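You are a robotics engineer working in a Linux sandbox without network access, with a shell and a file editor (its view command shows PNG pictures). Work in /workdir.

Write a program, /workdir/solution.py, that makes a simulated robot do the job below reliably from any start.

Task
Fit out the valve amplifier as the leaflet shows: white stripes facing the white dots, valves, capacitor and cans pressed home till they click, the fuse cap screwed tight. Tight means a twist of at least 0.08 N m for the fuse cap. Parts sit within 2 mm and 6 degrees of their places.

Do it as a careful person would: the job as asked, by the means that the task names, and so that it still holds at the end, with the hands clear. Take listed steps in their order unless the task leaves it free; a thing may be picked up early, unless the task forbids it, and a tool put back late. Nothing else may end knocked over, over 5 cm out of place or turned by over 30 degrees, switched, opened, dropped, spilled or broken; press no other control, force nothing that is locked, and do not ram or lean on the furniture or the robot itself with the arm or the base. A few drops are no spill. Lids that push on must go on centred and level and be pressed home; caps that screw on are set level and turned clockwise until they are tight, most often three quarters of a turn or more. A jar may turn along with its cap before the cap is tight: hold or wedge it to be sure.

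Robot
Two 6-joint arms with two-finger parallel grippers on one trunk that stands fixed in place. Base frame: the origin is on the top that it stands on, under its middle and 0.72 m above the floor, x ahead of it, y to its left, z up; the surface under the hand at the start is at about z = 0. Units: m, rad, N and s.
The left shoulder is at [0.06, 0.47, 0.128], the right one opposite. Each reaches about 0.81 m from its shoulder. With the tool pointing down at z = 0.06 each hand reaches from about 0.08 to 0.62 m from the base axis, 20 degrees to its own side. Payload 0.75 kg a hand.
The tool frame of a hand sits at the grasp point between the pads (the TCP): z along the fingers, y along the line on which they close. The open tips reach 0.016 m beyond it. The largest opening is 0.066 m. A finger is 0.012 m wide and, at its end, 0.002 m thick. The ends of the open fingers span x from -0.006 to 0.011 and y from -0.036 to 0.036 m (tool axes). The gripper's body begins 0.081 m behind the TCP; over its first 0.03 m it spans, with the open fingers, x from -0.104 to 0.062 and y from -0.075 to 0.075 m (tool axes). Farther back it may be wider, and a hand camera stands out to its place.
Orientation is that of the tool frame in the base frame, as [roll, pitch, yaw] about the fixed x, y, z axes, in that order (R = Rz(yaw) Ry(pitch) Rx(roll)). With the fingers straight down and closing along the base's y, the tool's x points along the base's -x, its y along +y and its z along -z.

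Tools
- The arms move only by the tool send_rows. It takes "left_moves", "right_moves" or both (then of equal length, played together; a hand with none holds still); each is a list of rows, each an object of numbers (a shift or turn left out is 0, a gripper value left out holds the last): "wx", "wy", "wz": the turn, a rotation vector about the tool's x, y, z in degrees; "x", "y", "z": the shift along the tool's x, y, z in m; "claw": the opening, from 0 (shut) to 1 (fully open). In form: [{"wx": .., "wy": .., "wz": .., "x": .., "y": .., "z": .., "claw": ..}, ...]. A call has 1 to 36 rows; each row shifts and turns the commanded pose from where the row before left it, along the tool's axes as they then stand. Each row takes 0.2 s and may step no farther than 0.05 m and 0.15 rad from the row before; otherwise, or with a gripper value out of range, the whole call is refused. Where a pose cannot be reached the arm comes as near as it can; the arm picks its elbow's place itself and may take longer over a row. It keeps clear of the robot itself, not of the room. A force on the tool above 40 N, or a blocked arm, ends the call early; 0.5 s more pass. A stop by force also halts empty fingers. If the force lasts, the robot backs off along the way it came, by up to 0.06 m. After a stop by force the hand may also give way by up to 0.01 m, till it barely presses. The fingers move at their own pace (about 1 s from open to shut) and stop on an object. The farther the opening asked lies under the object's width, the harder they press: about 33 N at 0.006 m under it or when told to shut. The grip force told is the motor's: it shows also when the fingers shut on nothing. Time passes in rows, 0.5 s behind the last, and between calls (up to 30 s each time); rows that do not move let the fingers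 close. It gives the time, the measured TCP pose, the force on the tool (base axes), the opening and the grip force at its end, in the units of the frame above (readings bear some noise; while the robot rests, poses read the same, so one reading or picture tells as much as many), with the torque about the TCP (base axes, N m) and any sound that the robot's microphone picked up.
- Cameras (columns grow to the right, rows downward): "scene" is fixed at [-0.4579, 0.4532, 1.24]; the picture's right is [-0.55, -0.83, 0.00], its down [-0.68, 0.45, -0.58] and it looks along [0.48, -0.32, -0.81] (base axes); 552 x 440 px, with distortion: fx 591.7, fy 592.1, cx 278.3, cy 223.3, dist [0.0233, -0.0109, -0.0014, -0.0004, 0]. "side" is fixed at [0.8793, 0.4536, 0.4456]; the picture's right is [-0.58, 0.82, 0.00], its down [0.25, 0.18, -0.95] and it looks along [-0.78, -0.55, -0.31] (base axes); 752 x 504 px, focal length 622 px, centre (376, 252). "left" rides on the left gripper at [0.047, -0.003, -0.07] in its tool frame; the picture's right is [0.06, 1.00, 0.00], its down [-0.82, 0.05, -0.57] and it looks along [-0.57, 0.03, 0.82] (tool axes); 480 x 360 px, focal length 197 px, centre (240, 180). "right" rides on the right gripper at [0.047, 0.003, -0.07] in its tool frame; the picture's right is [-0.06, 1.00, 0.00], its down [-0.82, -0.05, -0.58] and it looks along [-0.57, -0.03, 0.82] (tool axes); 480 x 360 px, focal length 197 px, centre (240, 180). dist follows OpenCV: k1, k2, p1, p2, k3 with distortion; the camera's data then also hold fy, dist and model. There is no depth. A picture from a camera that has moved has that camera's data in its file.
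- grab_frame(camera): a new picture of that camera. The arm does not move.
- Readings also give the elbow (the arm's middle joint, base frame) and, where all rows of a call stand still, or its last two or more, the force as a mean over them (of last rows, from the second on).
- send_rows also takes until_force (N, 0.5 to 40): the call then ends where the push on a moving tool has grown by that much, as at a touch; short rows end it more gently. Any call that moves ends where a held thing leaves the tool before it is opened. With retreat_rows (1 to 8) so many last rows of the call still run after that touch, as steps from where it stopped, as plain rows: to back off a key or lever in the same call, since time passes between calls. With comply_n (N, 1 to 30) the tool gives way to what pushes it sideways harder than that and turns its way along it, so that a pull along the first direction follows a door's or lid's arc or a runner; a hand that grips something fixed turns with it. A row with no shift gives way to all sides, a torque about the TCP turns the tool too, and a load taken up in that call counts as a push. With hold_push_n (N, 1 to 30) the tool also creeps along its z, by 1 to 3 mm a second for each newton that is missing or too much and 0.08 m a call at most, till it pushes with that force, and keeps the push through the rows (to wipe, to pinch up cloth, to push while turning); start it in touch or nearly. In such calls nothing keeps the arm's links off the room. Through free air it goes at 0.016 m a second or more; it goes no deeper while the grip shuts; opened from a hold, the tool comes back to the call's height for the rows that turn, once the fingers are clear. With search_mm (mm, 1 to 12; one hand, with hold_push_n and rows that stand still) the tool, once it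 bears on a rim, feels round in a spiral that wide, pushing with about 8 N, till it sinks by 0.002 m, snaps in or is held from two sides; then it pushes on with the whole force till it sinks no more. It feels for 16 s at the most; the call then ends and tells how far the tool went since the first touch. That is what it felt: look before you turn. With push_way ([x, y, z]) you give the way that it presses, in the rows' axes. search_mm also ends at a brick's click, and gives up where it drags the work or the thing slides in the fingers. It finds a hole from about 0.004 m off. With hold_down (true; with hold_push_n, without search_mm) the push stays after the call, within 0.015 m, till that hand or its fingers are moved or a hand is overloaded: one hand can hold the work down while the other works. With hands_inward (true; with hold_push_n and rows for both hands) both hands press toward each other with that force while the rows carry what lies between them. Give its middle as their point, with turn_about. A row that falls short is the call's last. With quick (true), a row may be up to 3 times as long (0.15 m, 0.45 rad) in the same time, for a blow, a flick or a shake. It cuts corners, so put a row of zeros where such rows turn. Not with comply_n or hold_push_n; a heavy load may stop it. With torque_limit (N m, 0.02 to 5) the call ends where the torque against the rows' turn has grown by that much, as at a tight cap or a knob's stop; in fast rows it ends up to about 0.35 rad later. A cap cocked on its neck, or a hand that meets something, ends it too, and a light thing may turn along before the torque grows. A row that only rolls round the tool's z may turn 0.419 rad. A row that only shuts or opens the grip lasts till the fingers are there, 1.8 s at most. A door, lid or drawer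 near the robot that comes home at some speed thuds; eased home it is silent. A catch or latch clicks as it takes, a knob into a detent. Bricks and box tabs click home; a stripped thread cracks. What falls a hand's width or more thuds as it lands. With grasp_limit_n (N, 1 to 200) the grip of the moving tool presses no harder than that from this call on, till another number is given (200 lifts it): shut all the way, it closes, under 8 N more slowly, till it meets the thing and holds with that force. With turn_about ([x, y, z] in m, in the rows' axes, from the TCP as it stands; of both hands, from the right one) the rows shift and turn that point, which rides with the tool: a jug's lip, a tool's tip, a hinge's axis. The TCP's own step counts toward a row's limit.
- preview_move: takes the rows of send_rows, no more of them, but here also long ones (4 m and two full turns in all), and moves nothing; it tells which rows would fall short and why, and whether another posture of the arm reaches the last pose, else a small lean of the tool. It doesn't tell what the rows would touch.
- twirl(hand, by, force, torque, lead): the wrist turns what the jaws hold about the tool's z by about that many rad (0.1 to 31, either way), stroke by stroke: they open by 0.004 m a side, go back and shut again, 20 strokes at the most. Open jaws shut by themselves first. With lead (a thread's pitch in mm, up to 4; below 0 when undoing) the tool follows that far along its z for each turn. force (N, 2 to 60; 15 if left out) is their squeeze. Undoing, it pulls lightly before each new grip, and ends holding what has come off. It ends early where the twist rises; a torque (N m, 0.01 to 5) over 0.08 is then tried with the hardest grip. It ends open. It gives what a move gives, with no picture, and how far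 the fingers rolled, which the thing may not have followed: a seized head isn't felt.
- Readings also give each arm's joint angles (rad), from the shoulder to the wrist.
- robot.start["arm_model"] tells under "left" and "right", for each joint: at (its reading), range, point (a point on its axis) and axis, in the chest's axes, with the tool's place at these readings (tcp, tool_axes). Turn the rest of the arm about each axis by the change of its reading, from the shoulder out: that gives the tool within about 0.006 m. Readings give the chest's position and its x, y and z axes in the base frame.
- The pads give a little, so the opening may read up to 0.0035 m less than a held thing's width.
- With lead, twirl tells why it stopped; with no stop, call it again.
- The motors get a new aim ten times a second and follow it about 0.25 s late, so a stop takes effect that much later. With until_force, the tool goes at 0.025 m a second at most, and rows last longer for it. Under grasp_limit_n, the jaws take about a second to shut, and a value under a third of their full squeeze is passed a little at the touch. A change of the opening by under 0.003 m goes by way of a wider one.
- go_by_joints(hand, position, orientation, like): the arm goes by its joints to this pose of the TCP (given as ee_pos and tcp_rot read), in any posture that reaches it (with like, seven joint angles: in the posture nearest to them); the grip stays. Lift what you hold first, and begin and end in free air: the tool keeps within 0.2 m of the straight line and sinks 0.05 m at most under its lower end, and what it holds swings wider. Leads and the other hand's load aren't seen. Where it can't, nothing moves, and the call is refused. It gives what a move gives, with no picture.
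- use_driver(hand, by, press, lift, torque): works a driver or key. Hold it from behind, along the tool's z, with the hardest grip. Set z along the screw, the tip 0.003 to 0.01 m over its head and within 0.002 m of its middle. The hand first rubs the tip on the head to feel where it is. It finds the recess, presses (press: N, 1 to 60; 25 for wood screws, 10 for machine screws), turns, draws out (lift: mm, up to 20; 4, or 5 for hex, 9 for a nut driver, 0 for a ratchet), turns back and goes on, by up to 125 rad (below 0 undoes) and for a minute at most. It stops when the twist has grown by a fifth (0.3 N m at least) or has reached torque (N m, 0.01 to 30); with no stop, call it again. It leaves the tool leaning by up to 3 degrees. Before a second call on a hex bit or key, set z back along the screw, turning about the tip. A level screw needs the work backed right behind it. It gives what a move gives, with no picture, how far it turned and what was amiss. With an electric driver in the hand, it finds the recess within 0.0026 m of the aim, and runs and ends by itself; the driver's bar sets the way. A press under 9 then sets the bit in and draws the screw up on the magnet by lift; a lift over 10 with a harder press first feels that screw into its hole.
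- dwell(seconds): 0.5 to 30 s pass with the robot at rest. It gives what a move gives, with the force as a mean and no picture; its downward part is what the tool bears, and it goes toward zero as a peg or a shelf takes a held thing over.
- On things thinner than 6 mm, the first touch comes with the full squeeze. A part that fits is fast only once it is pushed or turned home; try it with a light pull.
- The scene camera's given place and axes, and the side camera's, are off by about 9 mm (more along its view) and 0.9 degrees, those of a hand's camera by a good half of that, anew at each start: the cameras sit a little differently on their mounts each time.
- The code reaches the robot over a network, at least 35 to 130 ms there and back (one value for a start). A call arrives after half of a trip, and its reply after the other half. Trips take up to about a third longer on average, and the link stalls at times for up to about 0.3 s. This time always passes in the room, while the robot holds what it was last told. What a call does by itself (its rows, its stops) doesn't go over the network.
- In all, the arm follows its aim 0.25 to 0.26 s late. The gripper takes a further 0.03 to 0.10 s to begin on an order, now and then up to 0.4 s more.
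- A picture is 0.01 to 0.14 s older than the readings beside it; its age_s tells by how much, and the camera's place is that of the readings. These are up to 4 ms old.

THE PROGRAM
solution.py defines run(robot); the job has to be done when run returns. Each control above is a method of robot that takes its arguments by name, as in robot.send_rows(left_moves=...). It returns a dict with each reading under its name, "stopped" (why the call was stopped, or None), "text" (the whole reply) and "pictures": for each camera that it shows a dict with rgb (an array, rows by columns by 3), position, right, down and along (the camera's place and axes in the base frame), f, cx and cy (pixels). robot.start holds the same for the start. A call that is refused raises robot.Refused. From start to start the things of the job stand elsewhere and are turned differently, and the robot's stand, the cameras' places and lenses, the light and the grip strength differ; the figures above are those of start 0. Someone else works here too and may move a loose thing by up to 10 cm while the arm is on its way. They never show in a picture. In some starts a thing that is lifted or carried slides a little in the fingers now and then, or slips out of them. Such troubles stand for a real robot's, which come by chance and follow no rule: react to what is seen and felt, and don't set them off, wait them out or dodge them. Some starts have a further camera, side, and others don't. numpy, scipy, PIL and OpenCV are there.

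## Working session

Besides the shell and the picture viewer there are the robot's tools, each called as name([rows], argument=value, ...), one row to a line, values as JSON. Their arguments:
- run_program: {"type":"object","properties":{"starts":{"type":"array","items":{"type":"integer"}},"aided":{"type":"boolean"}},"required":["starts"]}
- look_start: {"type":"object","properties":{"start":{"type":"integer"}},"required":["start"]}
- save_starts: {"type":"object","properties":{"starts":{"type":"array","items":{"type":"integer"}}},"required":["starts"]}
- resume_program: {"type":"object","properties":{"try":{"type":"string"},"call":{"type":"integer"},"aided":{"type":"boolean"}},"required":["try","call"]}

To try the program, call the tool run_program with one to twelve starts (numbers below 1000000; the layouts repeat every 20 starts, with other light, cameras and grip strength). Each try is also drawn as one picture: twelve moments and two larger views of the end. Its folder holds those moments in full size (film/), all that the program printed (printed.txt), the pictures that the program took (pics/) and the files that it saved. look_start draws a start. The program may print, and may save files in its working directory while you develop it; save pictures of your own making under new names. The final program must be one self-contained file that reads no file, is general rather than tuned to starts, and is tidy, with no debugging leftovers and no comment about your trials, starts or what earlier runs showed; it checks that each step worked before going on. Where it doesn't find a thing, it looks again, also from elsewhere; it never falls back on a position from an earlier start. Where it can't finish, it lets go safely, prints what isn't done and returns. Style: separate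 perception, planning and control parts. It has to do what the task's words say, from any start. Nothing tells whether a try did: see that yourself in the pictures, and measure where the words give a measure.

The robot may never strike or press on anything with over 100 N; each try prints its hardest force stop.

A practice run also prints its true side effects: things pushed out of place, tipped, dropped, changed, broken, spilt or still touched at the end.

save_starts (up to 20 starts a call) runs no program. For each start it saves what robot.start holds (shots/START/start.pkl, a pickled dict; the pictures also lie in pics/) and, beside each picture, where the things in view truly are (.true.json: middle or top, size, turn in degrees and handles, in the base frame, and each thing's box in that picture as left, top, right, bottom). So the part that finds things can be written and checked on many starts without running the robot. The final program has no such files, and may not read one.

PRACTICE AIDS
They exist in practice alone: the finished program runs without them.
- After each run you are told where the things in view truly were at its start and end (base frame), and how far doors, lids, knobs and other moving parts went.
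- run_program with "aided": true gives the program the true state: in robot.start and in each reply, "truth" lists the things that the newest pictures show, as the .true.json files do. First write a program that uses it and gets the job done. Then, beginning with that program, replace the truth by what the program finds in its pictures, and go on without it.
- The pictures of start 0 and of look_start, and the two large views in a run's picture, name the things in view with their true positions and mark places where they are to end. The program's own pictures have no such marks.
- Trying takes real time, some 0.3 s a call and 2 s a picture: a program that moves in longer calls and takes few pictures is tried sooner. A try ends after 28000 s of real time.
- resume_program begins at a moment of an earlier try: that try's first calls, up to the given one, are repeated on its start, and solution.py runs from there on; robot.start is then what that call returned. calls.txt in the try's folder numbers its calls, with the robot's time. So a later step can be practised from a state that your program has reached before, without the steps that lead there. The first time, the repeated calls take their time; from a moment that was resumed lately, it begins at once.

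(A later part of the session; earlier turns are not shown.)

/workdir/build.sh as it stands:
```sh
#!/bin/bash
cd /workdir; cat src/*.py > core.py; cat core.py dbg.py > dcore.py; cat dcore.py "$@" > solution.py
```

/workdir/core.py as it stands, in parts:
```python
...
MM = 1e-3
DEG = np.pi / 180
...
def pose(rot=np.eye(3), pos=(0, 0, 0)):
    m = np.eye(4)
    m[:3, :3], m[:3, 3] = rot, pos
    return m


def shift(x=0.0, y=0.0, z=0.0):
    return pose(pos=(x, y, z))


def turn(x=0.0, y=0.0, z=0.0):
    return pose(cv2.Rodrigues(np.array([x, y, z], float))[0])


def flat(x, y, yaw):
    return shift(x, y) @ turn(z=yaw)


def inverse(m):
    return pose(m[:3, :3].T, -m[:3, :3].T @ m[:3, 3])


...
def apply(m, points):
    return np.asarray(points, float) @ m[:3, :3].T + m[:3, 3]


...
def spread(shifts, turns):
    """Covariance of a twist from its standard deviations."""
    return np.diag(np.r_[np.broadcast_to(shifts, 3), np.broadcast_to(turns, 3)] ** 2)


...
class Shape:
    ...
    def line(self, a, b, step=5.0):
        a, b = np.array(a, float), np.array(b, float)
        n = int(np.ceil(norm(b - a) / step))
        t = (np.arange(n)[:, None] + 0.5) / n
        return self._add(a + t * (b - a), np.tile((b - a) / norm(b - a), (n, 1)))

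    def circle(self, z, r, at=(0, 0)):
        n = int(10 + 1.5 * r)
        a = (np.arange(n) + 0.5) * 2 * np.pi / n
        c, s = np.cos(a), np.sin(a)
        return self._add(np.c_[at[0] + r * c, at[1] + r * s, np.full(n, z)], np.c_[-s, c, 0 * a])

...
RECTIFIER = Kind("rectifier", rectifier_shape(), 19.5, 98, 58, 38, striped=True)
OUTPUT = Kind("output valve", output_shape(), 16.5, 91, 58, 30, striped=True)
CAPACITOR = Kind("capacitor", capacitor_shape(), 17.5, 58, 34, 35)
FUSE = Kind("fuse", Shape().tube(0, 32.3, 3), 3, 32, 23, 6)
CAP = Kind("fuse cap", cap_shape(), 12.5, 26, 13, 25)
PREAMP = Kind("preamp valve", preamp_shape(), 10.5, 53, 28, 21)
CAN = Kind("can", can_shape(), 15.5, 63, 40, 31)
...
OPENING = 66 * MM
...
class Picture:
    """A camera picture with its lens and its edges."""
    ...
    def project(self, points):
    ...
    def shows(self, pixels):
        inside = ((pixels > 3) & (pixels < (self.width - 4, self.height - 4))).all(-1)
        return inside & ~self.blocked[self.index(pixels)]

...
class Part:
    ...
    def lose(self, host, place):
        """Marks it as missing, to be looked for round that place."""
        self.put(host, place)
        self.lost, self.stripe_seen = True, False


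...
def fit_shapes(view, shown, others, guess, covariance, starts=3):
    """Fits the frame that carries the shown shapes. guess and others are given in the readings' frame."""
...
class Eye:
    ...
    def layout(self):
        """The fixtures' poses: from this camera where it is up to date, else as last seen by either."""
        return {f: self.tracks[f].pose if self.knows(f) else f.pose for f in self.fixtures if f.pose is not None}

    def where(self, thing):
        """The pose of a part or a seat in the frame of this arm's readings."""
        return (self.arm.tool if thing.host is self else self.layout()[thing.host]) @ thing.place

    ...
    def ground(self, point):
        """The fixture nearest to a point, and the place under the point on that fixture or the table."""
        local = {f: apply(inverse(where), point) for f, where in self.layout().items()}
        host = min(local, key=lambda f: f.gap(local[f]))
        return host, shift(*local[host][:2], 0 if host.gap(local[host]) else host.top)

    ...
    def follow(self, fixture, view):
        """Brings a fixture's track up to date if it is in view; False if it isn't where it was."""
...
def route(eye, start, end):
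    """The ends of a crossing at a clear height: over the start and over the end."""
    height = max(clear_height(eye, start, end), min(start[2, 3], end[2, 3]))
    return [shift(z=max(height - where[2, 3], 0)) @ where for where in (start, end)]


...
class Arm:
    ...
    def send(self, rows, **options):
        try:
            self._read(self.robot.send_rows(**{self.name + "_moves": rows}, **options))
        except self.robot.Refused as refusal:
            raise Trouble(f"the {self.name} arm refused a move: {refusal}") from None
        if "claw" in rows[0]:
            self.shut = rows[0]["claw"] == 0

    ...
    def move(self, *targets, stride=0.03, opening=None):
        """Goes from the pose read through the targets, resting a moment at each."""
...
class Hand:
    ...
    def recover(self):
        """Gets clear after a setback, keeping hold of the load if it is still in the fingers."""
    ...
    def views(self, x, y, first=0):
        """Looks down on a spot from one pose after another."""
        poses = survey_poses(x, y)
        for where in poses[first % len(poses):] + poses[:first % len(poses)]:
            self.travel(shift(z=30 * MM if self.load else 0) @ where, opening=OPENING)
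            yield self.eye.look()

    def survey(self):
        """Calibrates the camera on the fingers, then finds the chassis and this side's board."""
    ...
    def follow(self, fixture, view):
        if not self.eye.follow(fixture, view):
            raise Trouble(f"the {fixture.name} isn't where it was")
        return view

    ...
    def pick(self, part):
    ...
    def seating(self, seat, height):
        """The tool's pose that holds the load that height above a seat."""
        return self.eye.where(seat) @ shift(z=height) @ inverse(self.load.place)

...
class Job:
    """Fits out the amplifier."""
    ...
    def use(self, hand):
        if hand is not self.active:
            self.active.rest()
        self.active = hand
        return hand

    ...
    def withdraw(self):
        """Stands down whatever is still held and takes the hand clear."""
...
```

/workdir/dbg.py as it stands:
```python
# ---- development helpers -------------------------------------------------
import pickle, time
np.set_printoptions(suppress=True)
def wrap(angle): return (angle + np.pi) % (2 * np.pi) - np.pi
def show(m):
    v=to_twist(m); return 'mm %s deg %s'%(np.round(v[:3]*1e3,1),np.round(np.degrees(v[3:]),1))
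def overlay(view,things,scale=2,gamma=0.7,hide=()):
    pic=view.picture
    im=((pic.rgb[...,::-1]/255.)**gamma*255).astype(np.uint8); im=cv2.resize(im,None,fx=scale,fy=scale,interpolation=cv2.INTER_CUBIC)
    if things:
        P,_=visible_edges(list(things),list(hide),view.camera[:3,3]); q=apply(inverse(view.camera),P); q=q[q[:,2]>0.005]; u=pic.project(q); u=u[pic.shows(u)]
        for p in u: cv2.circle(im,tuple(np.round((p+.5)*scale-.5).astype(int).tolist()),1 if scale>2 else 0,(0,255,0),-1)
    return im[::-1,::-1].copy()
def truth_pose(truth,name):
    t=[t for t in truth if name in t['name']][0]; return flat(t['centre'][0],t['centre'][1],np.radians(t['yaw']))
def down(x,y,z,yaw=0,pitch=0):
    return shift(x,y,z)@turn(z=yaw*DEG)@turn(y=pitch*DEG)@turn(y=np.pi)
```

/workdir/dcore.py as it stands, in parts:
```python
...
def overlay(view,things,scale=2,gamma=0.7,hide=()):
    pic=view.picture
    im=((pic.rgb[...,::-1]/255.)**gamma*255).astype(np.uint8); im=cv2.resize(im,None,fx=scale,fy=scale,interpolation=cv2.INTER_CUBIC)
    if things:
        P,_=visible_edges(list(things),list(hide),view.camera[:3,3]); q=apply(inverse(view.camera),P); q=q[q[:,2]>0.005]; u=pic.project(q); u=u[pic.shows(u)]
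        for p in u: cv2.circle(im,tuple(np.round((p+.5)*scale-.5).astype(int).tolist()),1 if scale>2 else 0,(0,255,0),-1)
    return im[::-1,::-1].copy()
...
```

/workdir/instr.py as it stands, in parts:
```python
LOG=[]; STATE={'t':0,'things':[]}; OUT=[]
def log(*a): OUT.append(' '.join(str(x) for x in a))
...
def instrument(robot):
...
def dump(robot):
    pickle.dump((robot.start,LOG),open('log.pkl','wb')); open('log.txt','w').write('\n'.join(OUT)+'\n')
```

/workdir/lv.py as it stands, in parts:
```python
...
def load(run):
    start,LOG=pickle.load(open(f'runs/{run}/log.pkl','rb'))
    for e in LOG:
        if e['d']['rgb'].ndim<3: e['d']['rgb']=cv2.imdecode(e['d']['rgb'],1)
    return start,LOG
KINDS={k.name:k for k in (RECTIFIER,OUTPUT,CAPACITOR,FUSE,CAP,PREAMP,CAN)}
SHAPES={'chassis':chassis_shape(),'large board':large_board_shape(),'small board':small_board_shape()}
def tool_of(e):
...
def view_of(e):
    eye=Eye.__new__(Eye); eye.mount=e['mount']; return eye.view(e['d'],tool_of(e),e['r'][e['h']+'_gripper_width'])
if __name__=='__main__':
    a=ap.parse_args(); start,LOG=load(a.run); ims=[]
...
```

View /workdir/runs/029_start300082/film.png

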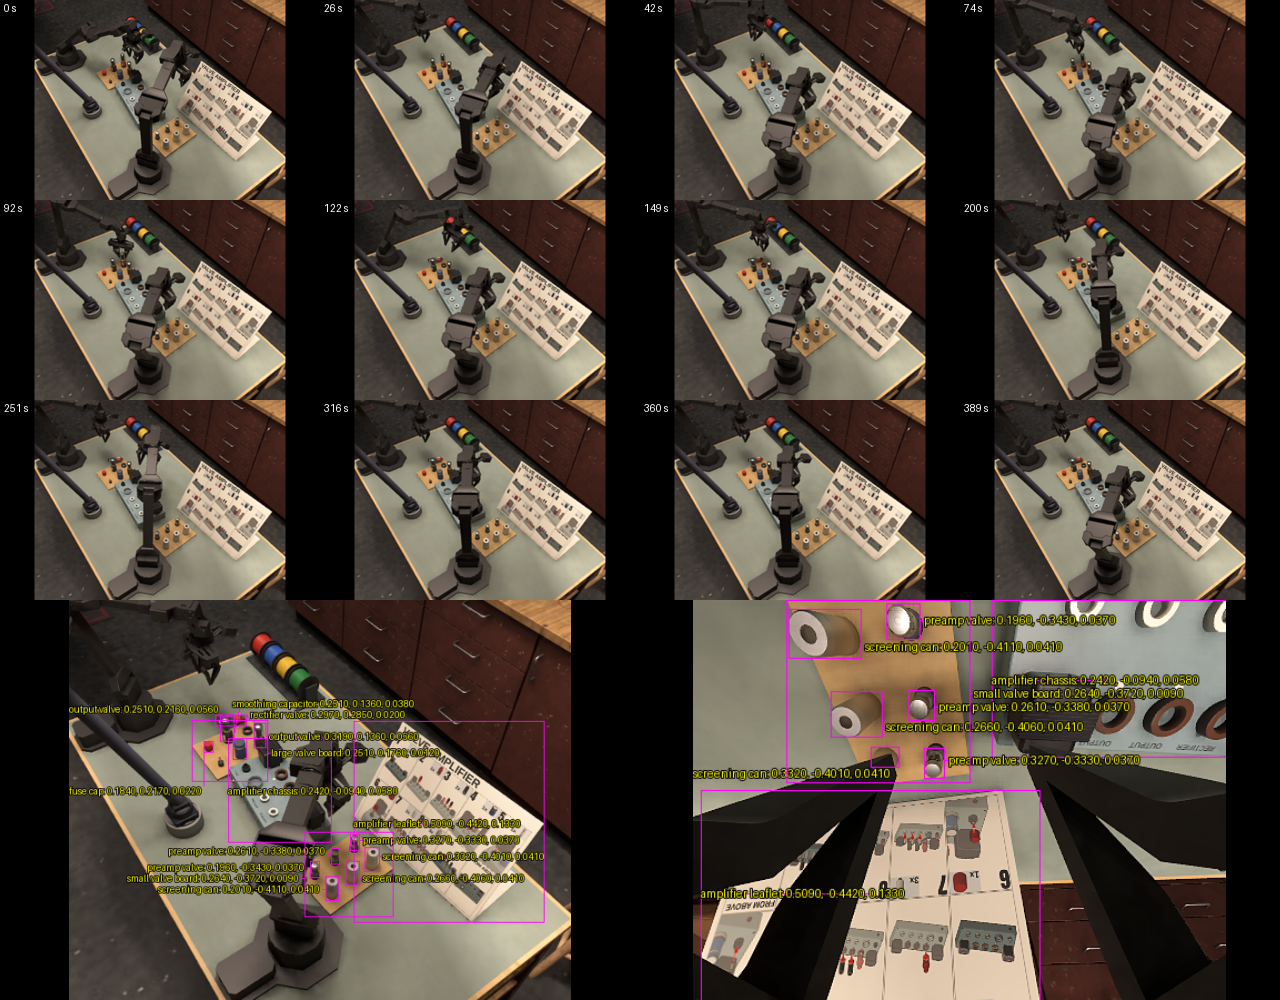

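```bash
cd /workdir && cp -r src src_v4 && cat > dr1.py <<'EOF'
def run(robot):
    instrument(robot)
    try:
        job=Job(robot); rng=np.random.default_rng(int(abs(robot.start['left_ee_pos'][0])*1e4))
        for h in job.hands: job.use(h).survey()
        right,left=job.hands; P=job.parts
        r=[p for p in P if p.kind is PREAMP]; c=[p for p in P if p.kind is CAN]
        order=[(left,P[0]),(left,P[1]),(left,P[3]),(left,P[4]),(left,P[5]),(right,r[0]),(right,c[0]),(right,r[2]),(right,c[2])]
        for hand,p in order:
            job.use(hand)
            try:
                hand.pick(p)
                seat=[s for s in job.seats if s.kind is p.kind][0]
                a,b=route(hand.eye,hand.arm.tool,hand.seating(seat,0.04))
                u=max(rng.uniform(-0.5,0.9),0); b=shift(*(b-a)[:3,3]*u)@a
                hand.arm.move(a,b); at=hand.arm.tool[:3,3].copy(); foot=hand.eye.where(p)[:3,3]
                hand.arm.send([{'claw':(p.kind.width+6*MM)/OPENING}]); p.lose(*hand.eye.ground(at))
                log('DROP',p.kind.name,np.round(foot,3),round(u,2))
                hand.recover()
                for k,view in zip(range(2),hand.views(min(at[0]+0.03,0.32),at[1])):
                    for f in hand.chassis,hand.board: hand.eye.follow(f,view)
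                    LOG[-1].update(drop=p.kind.name,last=foot,layout={f.name:w for f,w in hand.eye.layout().items()},standing=[(q.kind.name,q.host.name,q.place) for q in P if not q.lost],tool=view.tool)
                log('HEARD',hand.arm.sounds); hand.arm.sounds.clear()
            except Trouble as t:
                print(p.kind.name,t); hand.recover()
                if hand.load: job.withdraw()
        job.withdraw()
    finally:
        robot.grab_frame(camera='scene'); dump(robot)
EOF
./build.sh instr.py dr1.py
```

```text
(no output)
```

run_program(starts=[1,4,10,15], aided=true)

```text
start 1: the program ran to its end; ended at 379 s after 225 calls; force stops 0; side effects: none; picture: runs/030_start1/film.png
truly, at the start (base frame, m): amplifier chassis middle [0.193, 0.006, 0.058], turned -81.0 degrees; ceramic fuse middle [0.186, 0.253, 0.025], turned -93.0 degrees; rectifier valve middle [0.325, 0.326, 0.059], turned -53.0 degrees; output valve middle [0.321, 0.246, 0.056], turned -148.0 degrees; output valve middle [0.258, 0.33, 0.056], turned -68.0 degrees; smoothing capacitor middle [0.254, 0.25, 0.038], turned -93.0 degrees; fuse cap middle [0.19, 0.333, 0.022], turned -93.0 degrees; preamp valve middle [0.196, -0.24, 0.037], turned -93.0 degrees; preamp valve middle [0.262, -0.244, 0.037], turned -93.0 degrees; preamp valve middle [0.328, -0.247, 0.037], turned -93.0 degrees; screening can middle [0.192, -0.308, 0.041], turned -93.0 degrees; screening can middle [0.258, -0.312, 0.041], turned -93.0 degrees; screening can middle [0.324, -0.315, 0.041], turned -93.0 degrees; large valve board middle [0.256, 0.29, 0.012], turned -93.0 degrees; small valve board middle [0.26, -0.278, 0.009], turned -93.0 degrees; amplifier leaflet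 middle [0.499, -0.418, 0.133], turned -85.0 degrees
truly, at the end (base frame, m): amplifier chassis middle [0.193, 0.006, 0.058], turned -81.0 degrees; ceramic fuse middle [0.185, 0.254, 0.025], turned -89.0 degrees; rectifier valve middle [0.313, 0.297, 0.058], turned -54.0 degrees; output valve middle [0.3, 0.176, 0.021], turned 154.0 degrees; output valve middle [0.257, 0.331, 0.056], turned -68.0 degrees; smoothing capacitor middle [0.232, 0.2, 0.037], turned -90.0 degrees; fuse cap middle [0.182, 0.305, 0.022], turned -94.0 degrees; preamp valve middle [0.209, -0.003, 0.066], turned -149.0 degrees; preamp valve middle [0.261, -0.245, 0.037], turned -93.0 degrees; preamp valve middle [0.317, -0.209, 0.019], turned -179.0 degrees; screening can middle [0.226, -0.27, 0.025], turned -19.0 degrees; screening can middle [0.257, -0.313, 0.041], turned -93.0 degrees; screening can middle [-0.003, -0.458, 0.016], turned 18.0 degrees; large valve board middle [0.254, 0.291, 0.012], turned -93.0 degrees; small valve board middle [0.259, -0.279, 0.009], turned -93.0 degrees; amplifier leaflet middle [0.499, -0.418, 0.133], turned -85.0 degrees

start 4: the program ran to its end; ended at 387 s after 226 calls; force stops 0; side effects: none; picture: runs/030_start4/film.png
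truly, at the start (base frame, m): amplifier chassis middle [0.241, -0.053, 0.058], turned -101.0 degrees; ceramic fuse middle [0.246, 0.207, 0.025], turned -95.0 degrees; rectifier valve middle [0.388, 0.274, 0.059], turned -55.0 degrees; output valve middle [0.381, 0.194, 0.056], turned -150.0 degrees; output valve middle [0.321, 0.28, 0.056], turned -70.0 degrees; smoothing capacitor middle [0.313, 0.201, 0.038], turned -95.0 degrees; fuse cap middle [0.253, 0.286, 0.022], turned -95.0 degrees; preamp valve middle [0.252, -0.284, 0.037], turned -91.0 degrees; preamp valve middle [0.318, -0.285, 0.037], turned -91.0 degrees; preamp valve middle [0.384, -0.286, 0.037], turned -91.0 degrees; screening can middle [0.251, -0.352, 0.041], turned -91.0 degrees; screening can middle [0.317, -0.353, 0.041], turned -91.0 degrees; screening can middle [0.383, -0.354, 0.041], turned -91.0 degrees; small valve board middle [0.318, -0.319, 0.009], turned -91.0 degrees; large valve board middle [0.317, 0.24, 0.012], turned -95.0 degrees; amplifier leaflet middle [0.569, -0.421, 0.133], turned -95.0 degrees
truly, at the end (base frame, m): amplifier chassis middle [0.241, -0.053, 0.058], turned -101.0 degrees; ceramic fuse middle [0.235, 0.135, 0.016], turned -94.0 degrees; rectifier valve middle [0.382, 0.363, 0.018], turned 51.0 degrees; output valve middle [0.38, 0.196, 0.056], turned -149.0 degrees; output valve middle [0.32, 0.281, 0.056], turned -71.0 degrees; smoothing capacitor middle [0.309, 0.134, 0.022], turned 141.0 degrees; fuse cap middle [0.252, 0.288, 0.022], turned -96.0 degrees; preamp valve middle [0.221, -0.141, 0.083], turned -87.0 degrees; preamp valve middle [0.317, -0.286, 0.037], turned -91.0 degrees; preamp valve middle [0.317, -0.328, 0.02], turned 79.0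 degrees; screening can middle [0.246, -0.395, 0.026], turned 68.0 degrees; screening can middle [0.316, -0.354, 0.041], turned -90.0 degrees; screening can middle [0.452, -0.427, 0.015], turned -16.0 degrees; small valve board middle [0.317, -0.32, 0.009], turned -90.0 degrees; large valve board middle [0.316, 0.241, 0.012], turned -96.0 degrees; amplifier leaflet middle [0.569, -0.421, 0.133], turned -95.0 degrees

start 10: the program ran to its end; ended at 388 s after 236 calls; force stops 0; side effects: va can0 is still touched; picture: runs/030_start10/film.png
truly, at the start (base frame, m): amplifier chassis middle [0.234, -0.059, 0.058], turned -95.0 degrees; ceramic fuse middle [0.179, 0.222, 0.025], turned -106.0 degrees; rectifier valve middle [0.332, 0.261, 0.059], turned -66.0 degrees; output valve middle [0.31, 0.184, 0.056], turned -161.0 degrees; output valve middle [0.267, 0.28, 0.056], turned -81.0 degrees; smoothing capacitor middle [0.245, 0.203, 0.038], turned -106.0 degrees; fuse cap middle [0.202, 0.299, 0.022], turned -106.0 degrees; preamp valve middle [0.194, -0.286, 0.037], turned -90.0 degrees; preamp valve middle [0.26, -0.286, 0.037], turned -90.0 degrees; preamp valve middle [0.326, -0.286, 0.037], turned -90.0 degrees; screening can middle [0.194, -0.354, 0.041], turned -90.0 degrees; screening can middle [0.26, -0.354, 0.041], turned -90.0 degrees; screening can middle [0.326, -0.354, 0.041], turned -90.0 degrees; large valve board middle [0.256, 0.241, 0.012], turned -106.0 degrees; small valve board middle [0.26, -0.32, 0.009], turned -90.0 degrees; amplifier leaflet middle [0.501, -0.387, 0.133], turned -92.0 degrees
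truly, at the end (base frame, m): amplifier chassis middle [0.234, -0.059, 0.058], turned -95.0 degrees; ceramic fuse middle [0.188, 0.193, 0.025], turned -103.0 degrees; rectifier valve middle [0.331, 0.262, 0.059], turned -68.0 degrees; output valve middle [0.273, 0.127, 0.02], turned 114.0 degrees; output valve middle [0.266, 0.281, 0.056], turned -81.0 degrees; smoothing capacitor middle [0.237, 0.03, 0.085], turned -95.0 degrees; fuse cap middle [0.204, 0.3, 0.022], turned -105.0 degrees; preamp valve middle [0.138, -0.108, 0.027], turned -88.0 degrees; preamp valve middle [0.259, -0.233, 0.01], turned -95.0 degrees; preamp valve middle [0.259, -0.159, 0.133], turned -91.0 degrees; screening can middle [0.164, -0.404, 0.023], turned 4.0 degrees; screening can middle [0.259, -0.355, 0.041], turned -89.0 degrees; screening can middle [0.26, -0.323, 0.025], turned 101.0 degrees; small valve board middle [0.258, -0.32, 0.009], turned -89.0 degrees; large valve board middle [0.255, 0.242, 0.012], turned -106.0 degrees; amplifier leaflet middle [0.501, -0.387, 0.133], turned -92.0 degrees

start 15: the program ran to its end; ended at 388 s after 244 calls; force stops 0; side effects: va can2 on the floor; picture: runs/030_start15/film.png
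truly, at the start (base frame, m): amplifier chassis middle [0.227, -0.082, 0.058], turned -89.0 degrees; ceramic fuse middle [0.187, 0.15, 0.025], turned -90.0 degrees; rectifier valve middle [0.323, 0.229, 0.059], turned -50.0 degrees; output valve middle [0.323, 0.149, 0.056], turned -145.0 degrees; output valve middle [0.255, 0.229, 0.056], turned -65.0 degrees; smoothing capacitor middle [0.255, 0.149, 0.038], turned -90.0 degrees; fuse cap middle [0.187, 0.23, 0.022], turned -90.0 degrees; preamp valve middle [0.212, -0.331, 0.037], turned -109.0 degrees; preamp valve middle [0.275, -0.352, 0.037], turned -109.0 degrees; preamp valve middle [0.337, -0.373, 0.037], turned -109.0 degrees; screening can middle [0.191, -0.396, 0.041], turned -109.0 degrees; screening can middle [0.253, -0.417, 0.041], turned -109.0 degrees; screening can middle [0.316, -0.438, 0.041], turned -109.0 degrees; amplifier leaflet middle [0.53, -0.445, 0.133], turned -92.0 degrees; large valve board middle [0.255, 0.189, 0.012], turned -90.0 degrees; small valve board middle [0.264, -0.384, 0.009], turned -109.0 degrees
truly, at the end (base frame, m): amplifier chassis middle [0.227, -0.082, 0.058], turned -89.0 degrees; ceramic fuse middle [0.173, 0.068, 0.059], turned -122.0 degrees; rectifier valve middle [0.29, 0.155, 0.027], turned -3.0 degrees; output valve middle [0.331, 0.047, 0.016], turned -166.0 degrees; output valve middle [0.255, 0.23, 0.056], turned -65.0 degrees; smoothing capacitor middle [0.254, 0.154, 0.038], turned -97.0 degrees; fuse cap middle [0.185, 0.175, 0.022], turned -90.0 degrees; preamp valve middle [0.421, -0.266, 0.011], turned -174.0 degrees; preamp valve middle [0.273, -0.353, 0.037], turned -108.0 degrees; preamp valve middle [0.243, -0.168, 0.083], turned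 -90.0 degrees; screening can middle [0.189, -0.396, 0.041], turned -109.0 degrees; screening can middle [0.252, -0.418, 0.041], turned -108.0 degrees; small valve board middle [0.262, -0.385, 0.009], turned -108.0 degrees; large valve board middle [0.255, 0.19, 0.012], turned -90.0 degrees; amplifier leaflet middle [0.53, -0.445, 0.133], turned -92.0 degrees
can the can has slid down in the fingers
```

```bash
cd /workdir && cat > dr2.py <<'EOF'
import sys
from lv import *
run=sys.argv[1]; start,LOG=load(run)
ks=[k for k,e in enumerate(LOG) if 'drop' in e]; ims=[]
for k in ks[::2]:
    e=LOG[k]; im=overlay(view_of(e),[],scale=1); cv2.putText(im,'%d %s'%(k,e['drop']),(3,14),0,0.5,(0,255,255),1); ims.append(im)
while len(ims)%3: ims.append(ims[0]*0)
cv2.imwrite(sys.argv[2],np.vstack([np.hstack(ims[i:i+3]) for i in range(0,len(ims),3)]))
EOF
python3 dr2.py 030_start4 v/a.png; python3 dr2.py 030_start15 v/b.png; grep -h "DROP\|HEARD" runs/030*/log.txt | paste - - | cut -c1-100; python3 - <<'EOF'
import pickle
s,L=pickle.load(open('/workdir/runs/030_start4/log.pkl','rb'))
e=[e for e in L if 'drop' in e][0]
print([t for t in e['truth'] if 'rect' in t['name']])
EOF
```

```text
DROP rectifier [0.315 0.297 0.137] 0.11	HEARD ['thud']
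DROP output valve [0.317 0.232 0.142] 0.07	HEARD ['thud']
DROP capacitor [0.235 0.217 0.138] 0.2	HEARD ['thud']
DROP fuse [0.187 0.257 0.112] 0	HEARD []
DROP fuse cap [0.184 0.306 0.121] 0.15	HEARD ['thud']
DROP preamp valve [ 0.164 -0.037  0.112] 0.82	HEARD []
DROP can [ 0.187 -0.305  0.129] 0	HEARD ['thud']
DROP preamp valve [ 0.285 -0.184  0.133] 0.26	HEARD ['thud']
DROP can [ 0.322 -0.314  0.132] 0	HEARD ['thud']
DROP rectifier [0.328 0.255 0.133] 0	HEARD ['thud']
DROP output valve [0.305 0.181 0.134] 0	HEARD []
DROP capacitor [0.216 0.048 0.11 ] 0.75	HEARD []
DROP fuse [0.18  0.187 0.135] 0.2	HEARD []
DROP fuse cap [0.198 0.297 0.133] 0	HEARD ['thud']
DROP preamp valve [ 0.192 -0.109  0.111] 0.77	HEARD []
DROP can [ 0.187 -0.351  0.132] 0	HEARD []
DROP preamp valve [ 0.252 -0.159  0.136] 0.56	HEARD []
DROP can [ 0.293 -0.287  0.135] 0.22	HEARD ['thud']
DROP rectifier [0.318 0.208 0.143] 0.08	HEARD []
DROP output valve [0.318 0.111 0.145] 0.19	HEARD ['thud']
DROP capacitor [0.255 0.155 0.136] 0	HEARD ['thud']
DROP fuse [0.189 0.061 0.122] 0.8	HEARD []
DROP fuse cap [0.187 0.177 0.127] 0.3	HEARD ['thud']
DROP preamp valve [ 0.2   -0.227  0.126] 0.38	HEARD []
DROP preamp valve [ 0.239 -0.151  0.126] 0.74	HEARD []
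DROP can [ 0.241 -0.215  0.124] 0.61	HEARD ['thud', 'thud', 'thud', 'thud', 'thud', 'thud']
DROP rectifier [0.389 0.276 0.133] 0	HEARD ['thud']
DROP output valve [0.383 0.199 0.134] 0	HEARD ['thud']
DROP capacitor [0.302 0.185 0.141] 0.1	HEARD ['thud']
DROP fuse [0.238 0.137 0.115] 0.56	HEARD ['thud']
DROP fuse cap [0.253 0.29  0.12 ] 0	HEARD ['thud']
DROP preamp valve [ 0.222 -0.137  0.13 ] 0.61	HEARD []
DROP can [ 0.252 -0.353  0.126] 0	HEARD ['thud']
DROP preamp valve [ 0.368 -0.258  0.129] 0.11	HEARD ['thud']
DROP can [ 0.381 -0.355  0.126] 0	HEARD ['thud']
[{'name': 'rectifier valve', 'centre': [0.382, 0.363, 0.018], 'size': [0.039, 0.039, 0.098], 'yaw': 51.0, 'tilt': 88, 'foot_top_z': [-0.009, 0.045]}]
```

View /workdir/v/a.png

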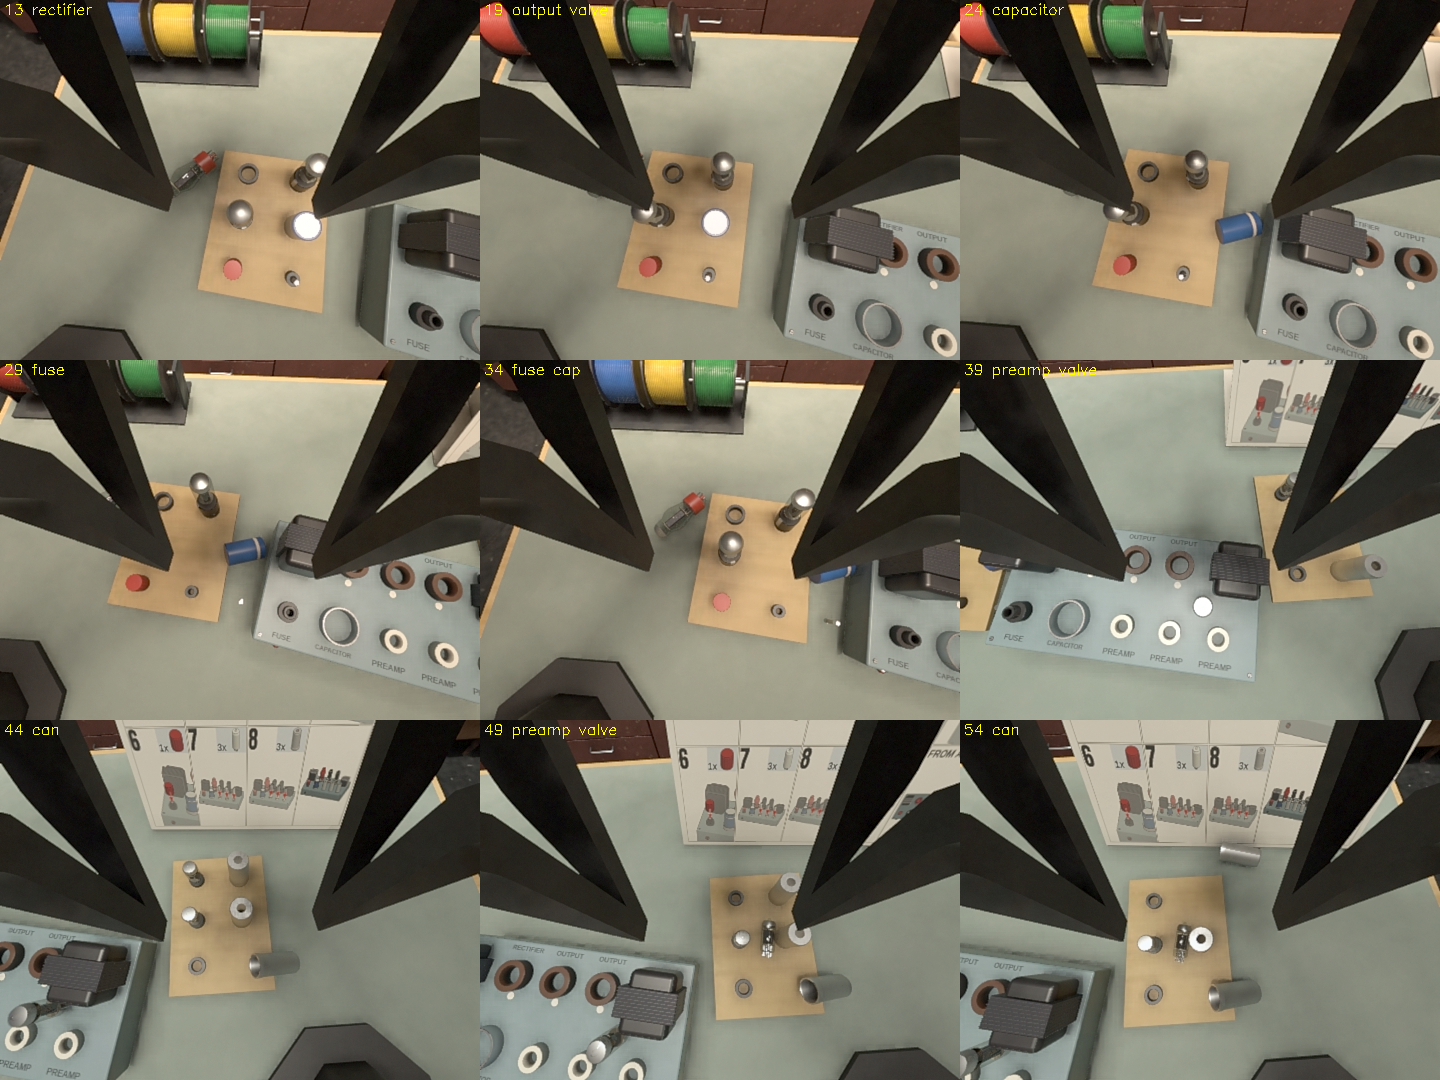

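View /workdir/v/b.png

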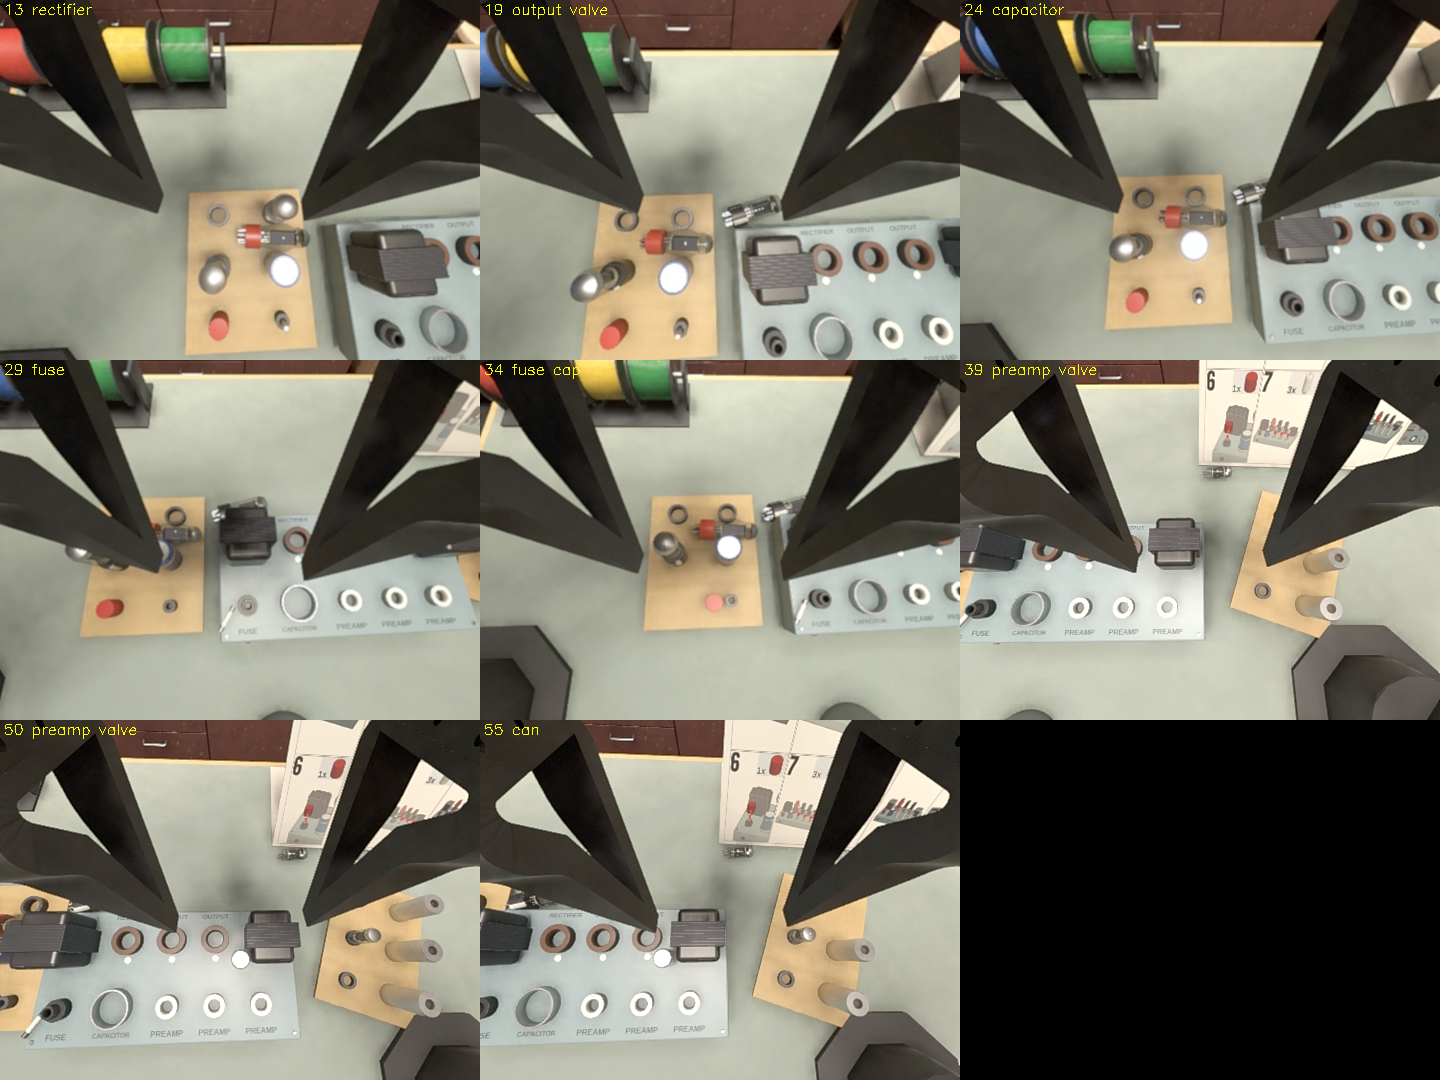

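```bash
cd /workdir && cat > dr3.py <<'EOF'
import sys,glob
from lv import *
NAMES={'rectifier valve':RECTIFIER,'output valve':OUTPUT,'smoothing capacitor':CAPACITOR,'ceramic fuse':FUSE,'fuse cap':CAP,'preamp valve':PREAMP,'screening can':CAN}
FN={'chassis':'amplifier chassis','large board':'large valve board','small board':'small valve board'}
def truths(LOG,k):
    """true things in the readings' frame of picture k"""
    e=LOG[k]; F='large board' if e['h']=='left' else 'small board'
    T=[t for j in range(k,-1,-1) for t in (LOG[j]['truth'] or []) if t['name']==FN[F]][0]
    M=e['layout'][F]@inverse(flat(*T['centre'][:2],np.radians(T['yaw'])))
    return M,[t for t in e['truth'] if t['name'] in NAMES]
def poses(M,t):
    kind=NAMES[t['name']]
    return [M@shift(*t['centre'])@turn(z=np.radians(t['yaw']+s))@turn(y=np.radians(t['tilt']))@shift(z=-kind.height/2) for s in (90,-90)]
if __name__=='__main__':
  ims=[]
  for run in sorted(glob.glob('runs/030*')):
    start,LOG=load(run[5:]); seen=set()
    for k,e in enumerate(LOG):
        if 'drop' not in e: continue
        M,ts=truths(LOG,k); v=view_of(e)
        for t in ts:
            key=(t['name'],round(t['centre'][0],2),round(t['centre'][1],2))
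            if t['tilt']>20 and key not in seen and NAMES[t['name']].name==e['drop']:
                c=v.picture.project(apply(inverse(v.camera),apply(M,t['centre'])))
                if not v.picture.shows(c) or (c<40).any() or c[0]>440 or c[1]>320: continue
                seen.add(key); x,y=np.rint(c).astype(int)
                im=cv2.resize(((v.picture.rgb[y-40:y+40,x-40:x+40,::-1]/255.)**.75*255).astype(np.uint8),None,fx=3,fy=3,interpolation=cv2.INTER_CUBIC)[::-1,::-1].copy()
                cv2.putText(im,'%s %d t%d'%(run[14:],k,t['tilt']),(3,14),0,0.5,(0,255,255),1); ims.append(im)
  while len(ims)%6: ims.append(ims[0]*0)
  cv2.imwrite('v/a.png',np.vstack([np.hstack(ims[i:i+6]) for i in range(0,len(ims),6)]))
EOF
python3 dr3.py
```

```text
(no output)
```

View /workdir/v/a.png

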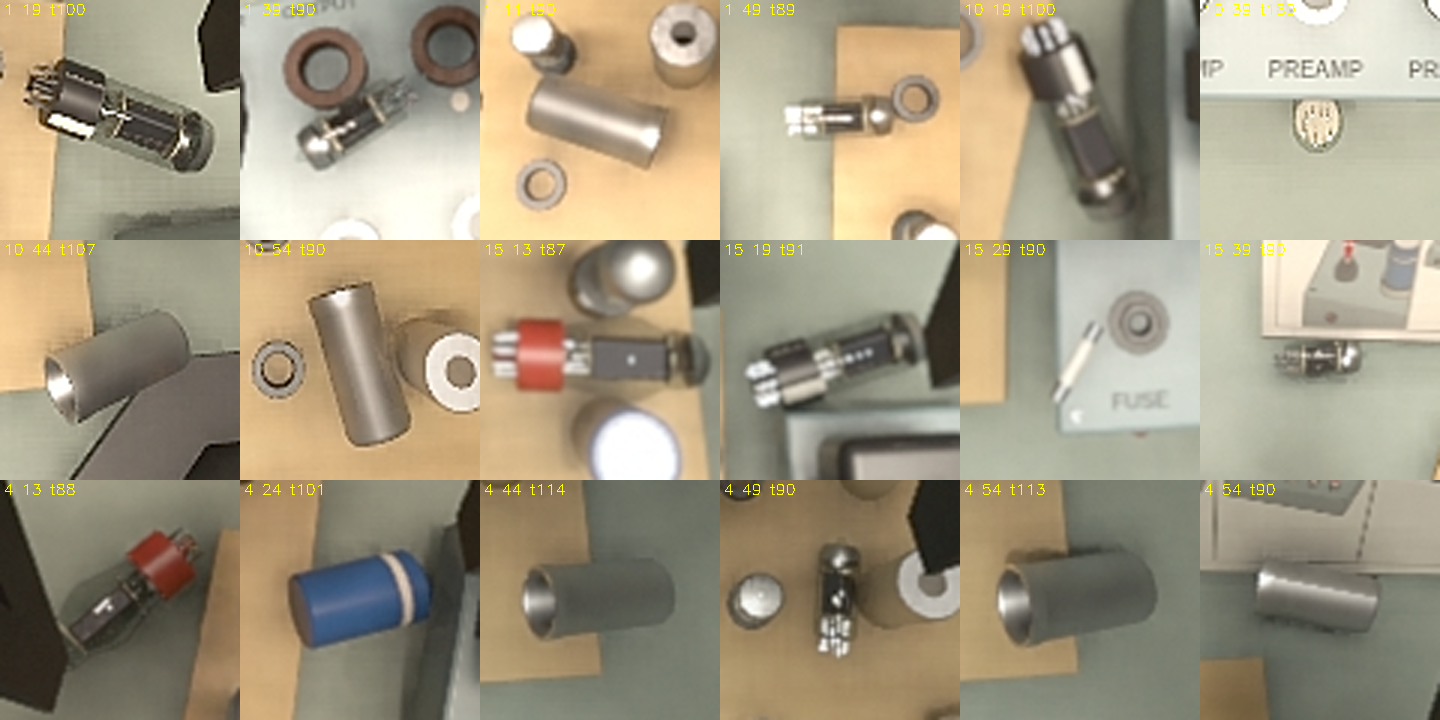

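```bash
cd /workdir && cat > g1.py <<'EOF'
from lv import *
import glob
ims=[]
for s in sorted(glob.glob('shots/*/start.pkl'))[:20]:
    st=pickle.load(open(s,'rb'))
    if 'side' not in st['pictures']: continue
    pic=Picture(st['pictures']['side']); im=cv2.resize(((pic.rgb[...,::-1]/255.)**.5*255).astype(np.uint8),None,fx=2,fy=2,interpolation=cv2.INTER_CUBIC)
    tool=pose(Rotation.from_euler('xyz',st['left_tcp_rot']).as_matrix(),st['left_ee_pos'])
    pr=lambda p: tuple(np.rint(pic.project(apply(inverse(pic.given_pose)@tool,np.array(p)*MM))*2).astype(int).tolist())
    for z in -81,:
        c=[(-104,-75,z),(62,-75,z),(62,75,z),(-104,75,z)]
        for a,b in zip(c,c[1:]+c[:1]): cv2.line(im,pr(a),pr(b),(0,255,0),1)
    cv2.circle(im,pr((47,0,-70)),3,(0,0,255),-1); cv2.circle(im,pr((0,0,0)),3,(255,0,0),-1)
    x,y=pr((0,0,-60)); im=np.pad(im,((300,300),(300,300),(0,0))); ims.append(im[y+300-230:y+300+170,x+300-230:x+300+230])
ims=ims[:6]
cv2.imwrite('v/a.png',np.vstack([np.hstack(ims[i:i+3]) for i in range(0,len(ims)//3*3,3)]))
EOF
python3 g1.py
```

```text
(no output)
```

View /workdir/v/a.png

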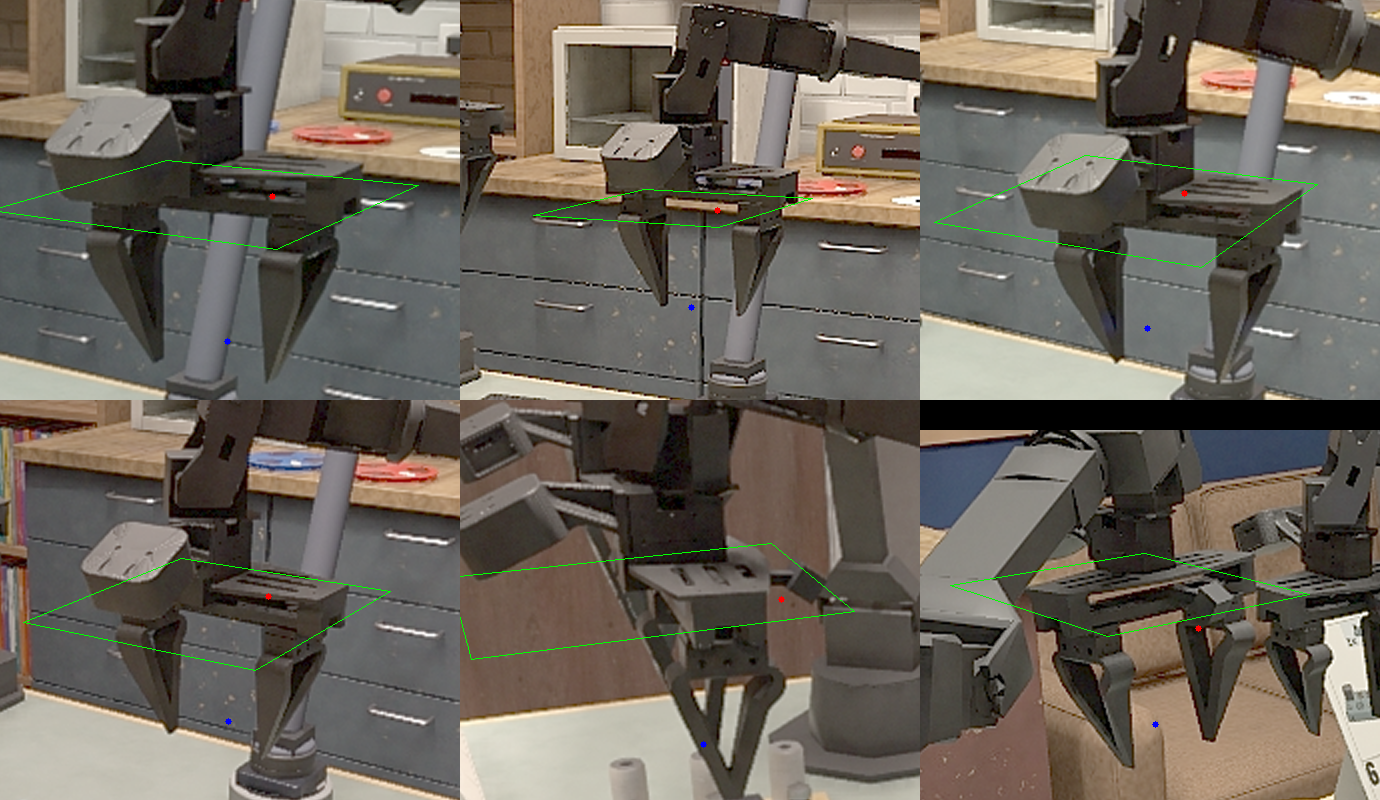

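```bash
cd /workdir && cat > dr4.py <<'EOF'
# overlay of side models at the true poses of lying parts
import sys,glob
from dr3 import *
ims=[]
for run in sorted(glob.glob('runs/030*')):
    start,LOG=load(run[5:]); seen=set()
    for k,e in enumerate(LOG):
        if 'drop' not in e: continue
        M,ts=truths(LOG,k); v=view_of(e)
        for t in ts:
            key=(t['name'],round(t['centre'][0],2),round(t['centre'][1],2)); kind=NAMES[t['name']]
            if 20<t['tilt']<150 and key not in seen and kind.name==e['drop']:
                c=v.picture.project(apply(inverse(v.camera),apply(M,t['centre'])))
                if not v.picture.shows(c) or (c<40).any() or c[0]>440 or c[1]>320: continue
                seen.add(key); x,y=np.rint(c).astype(int)
                fits=[fit_shapes(v,[(kind.shape,np.eye(4))],[],p,spread(2.5*MM,[2*DEG,2*DEG,0])) for p in poses(M,t)]
                f=max(fits,key=lambda f:f.support)
                im=overlay(v,[(kind.shape,f.pose)],3)[::-1,::-1][3*(y-40):3*(y+40),3*(x-40):3*(x+40)][::-1,::-1].copy()
                cv2.putText(im,'%s %d %.2f %.2f/%d'%(run[14:],k,fits[0].support,fits[1].support,f.count),(3,14),0,0.5,(0,255,255),1); ims.append(im)
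while len(ims)%6: ims.append(ims[0]*0)
cv2.imwrite('v/a.png',np.vstack([np.hstack(ims[i:i+6]) for i in range(0,len(ims),6)]))
EOF
python3 dr4.py
```

```text
(no output)
```

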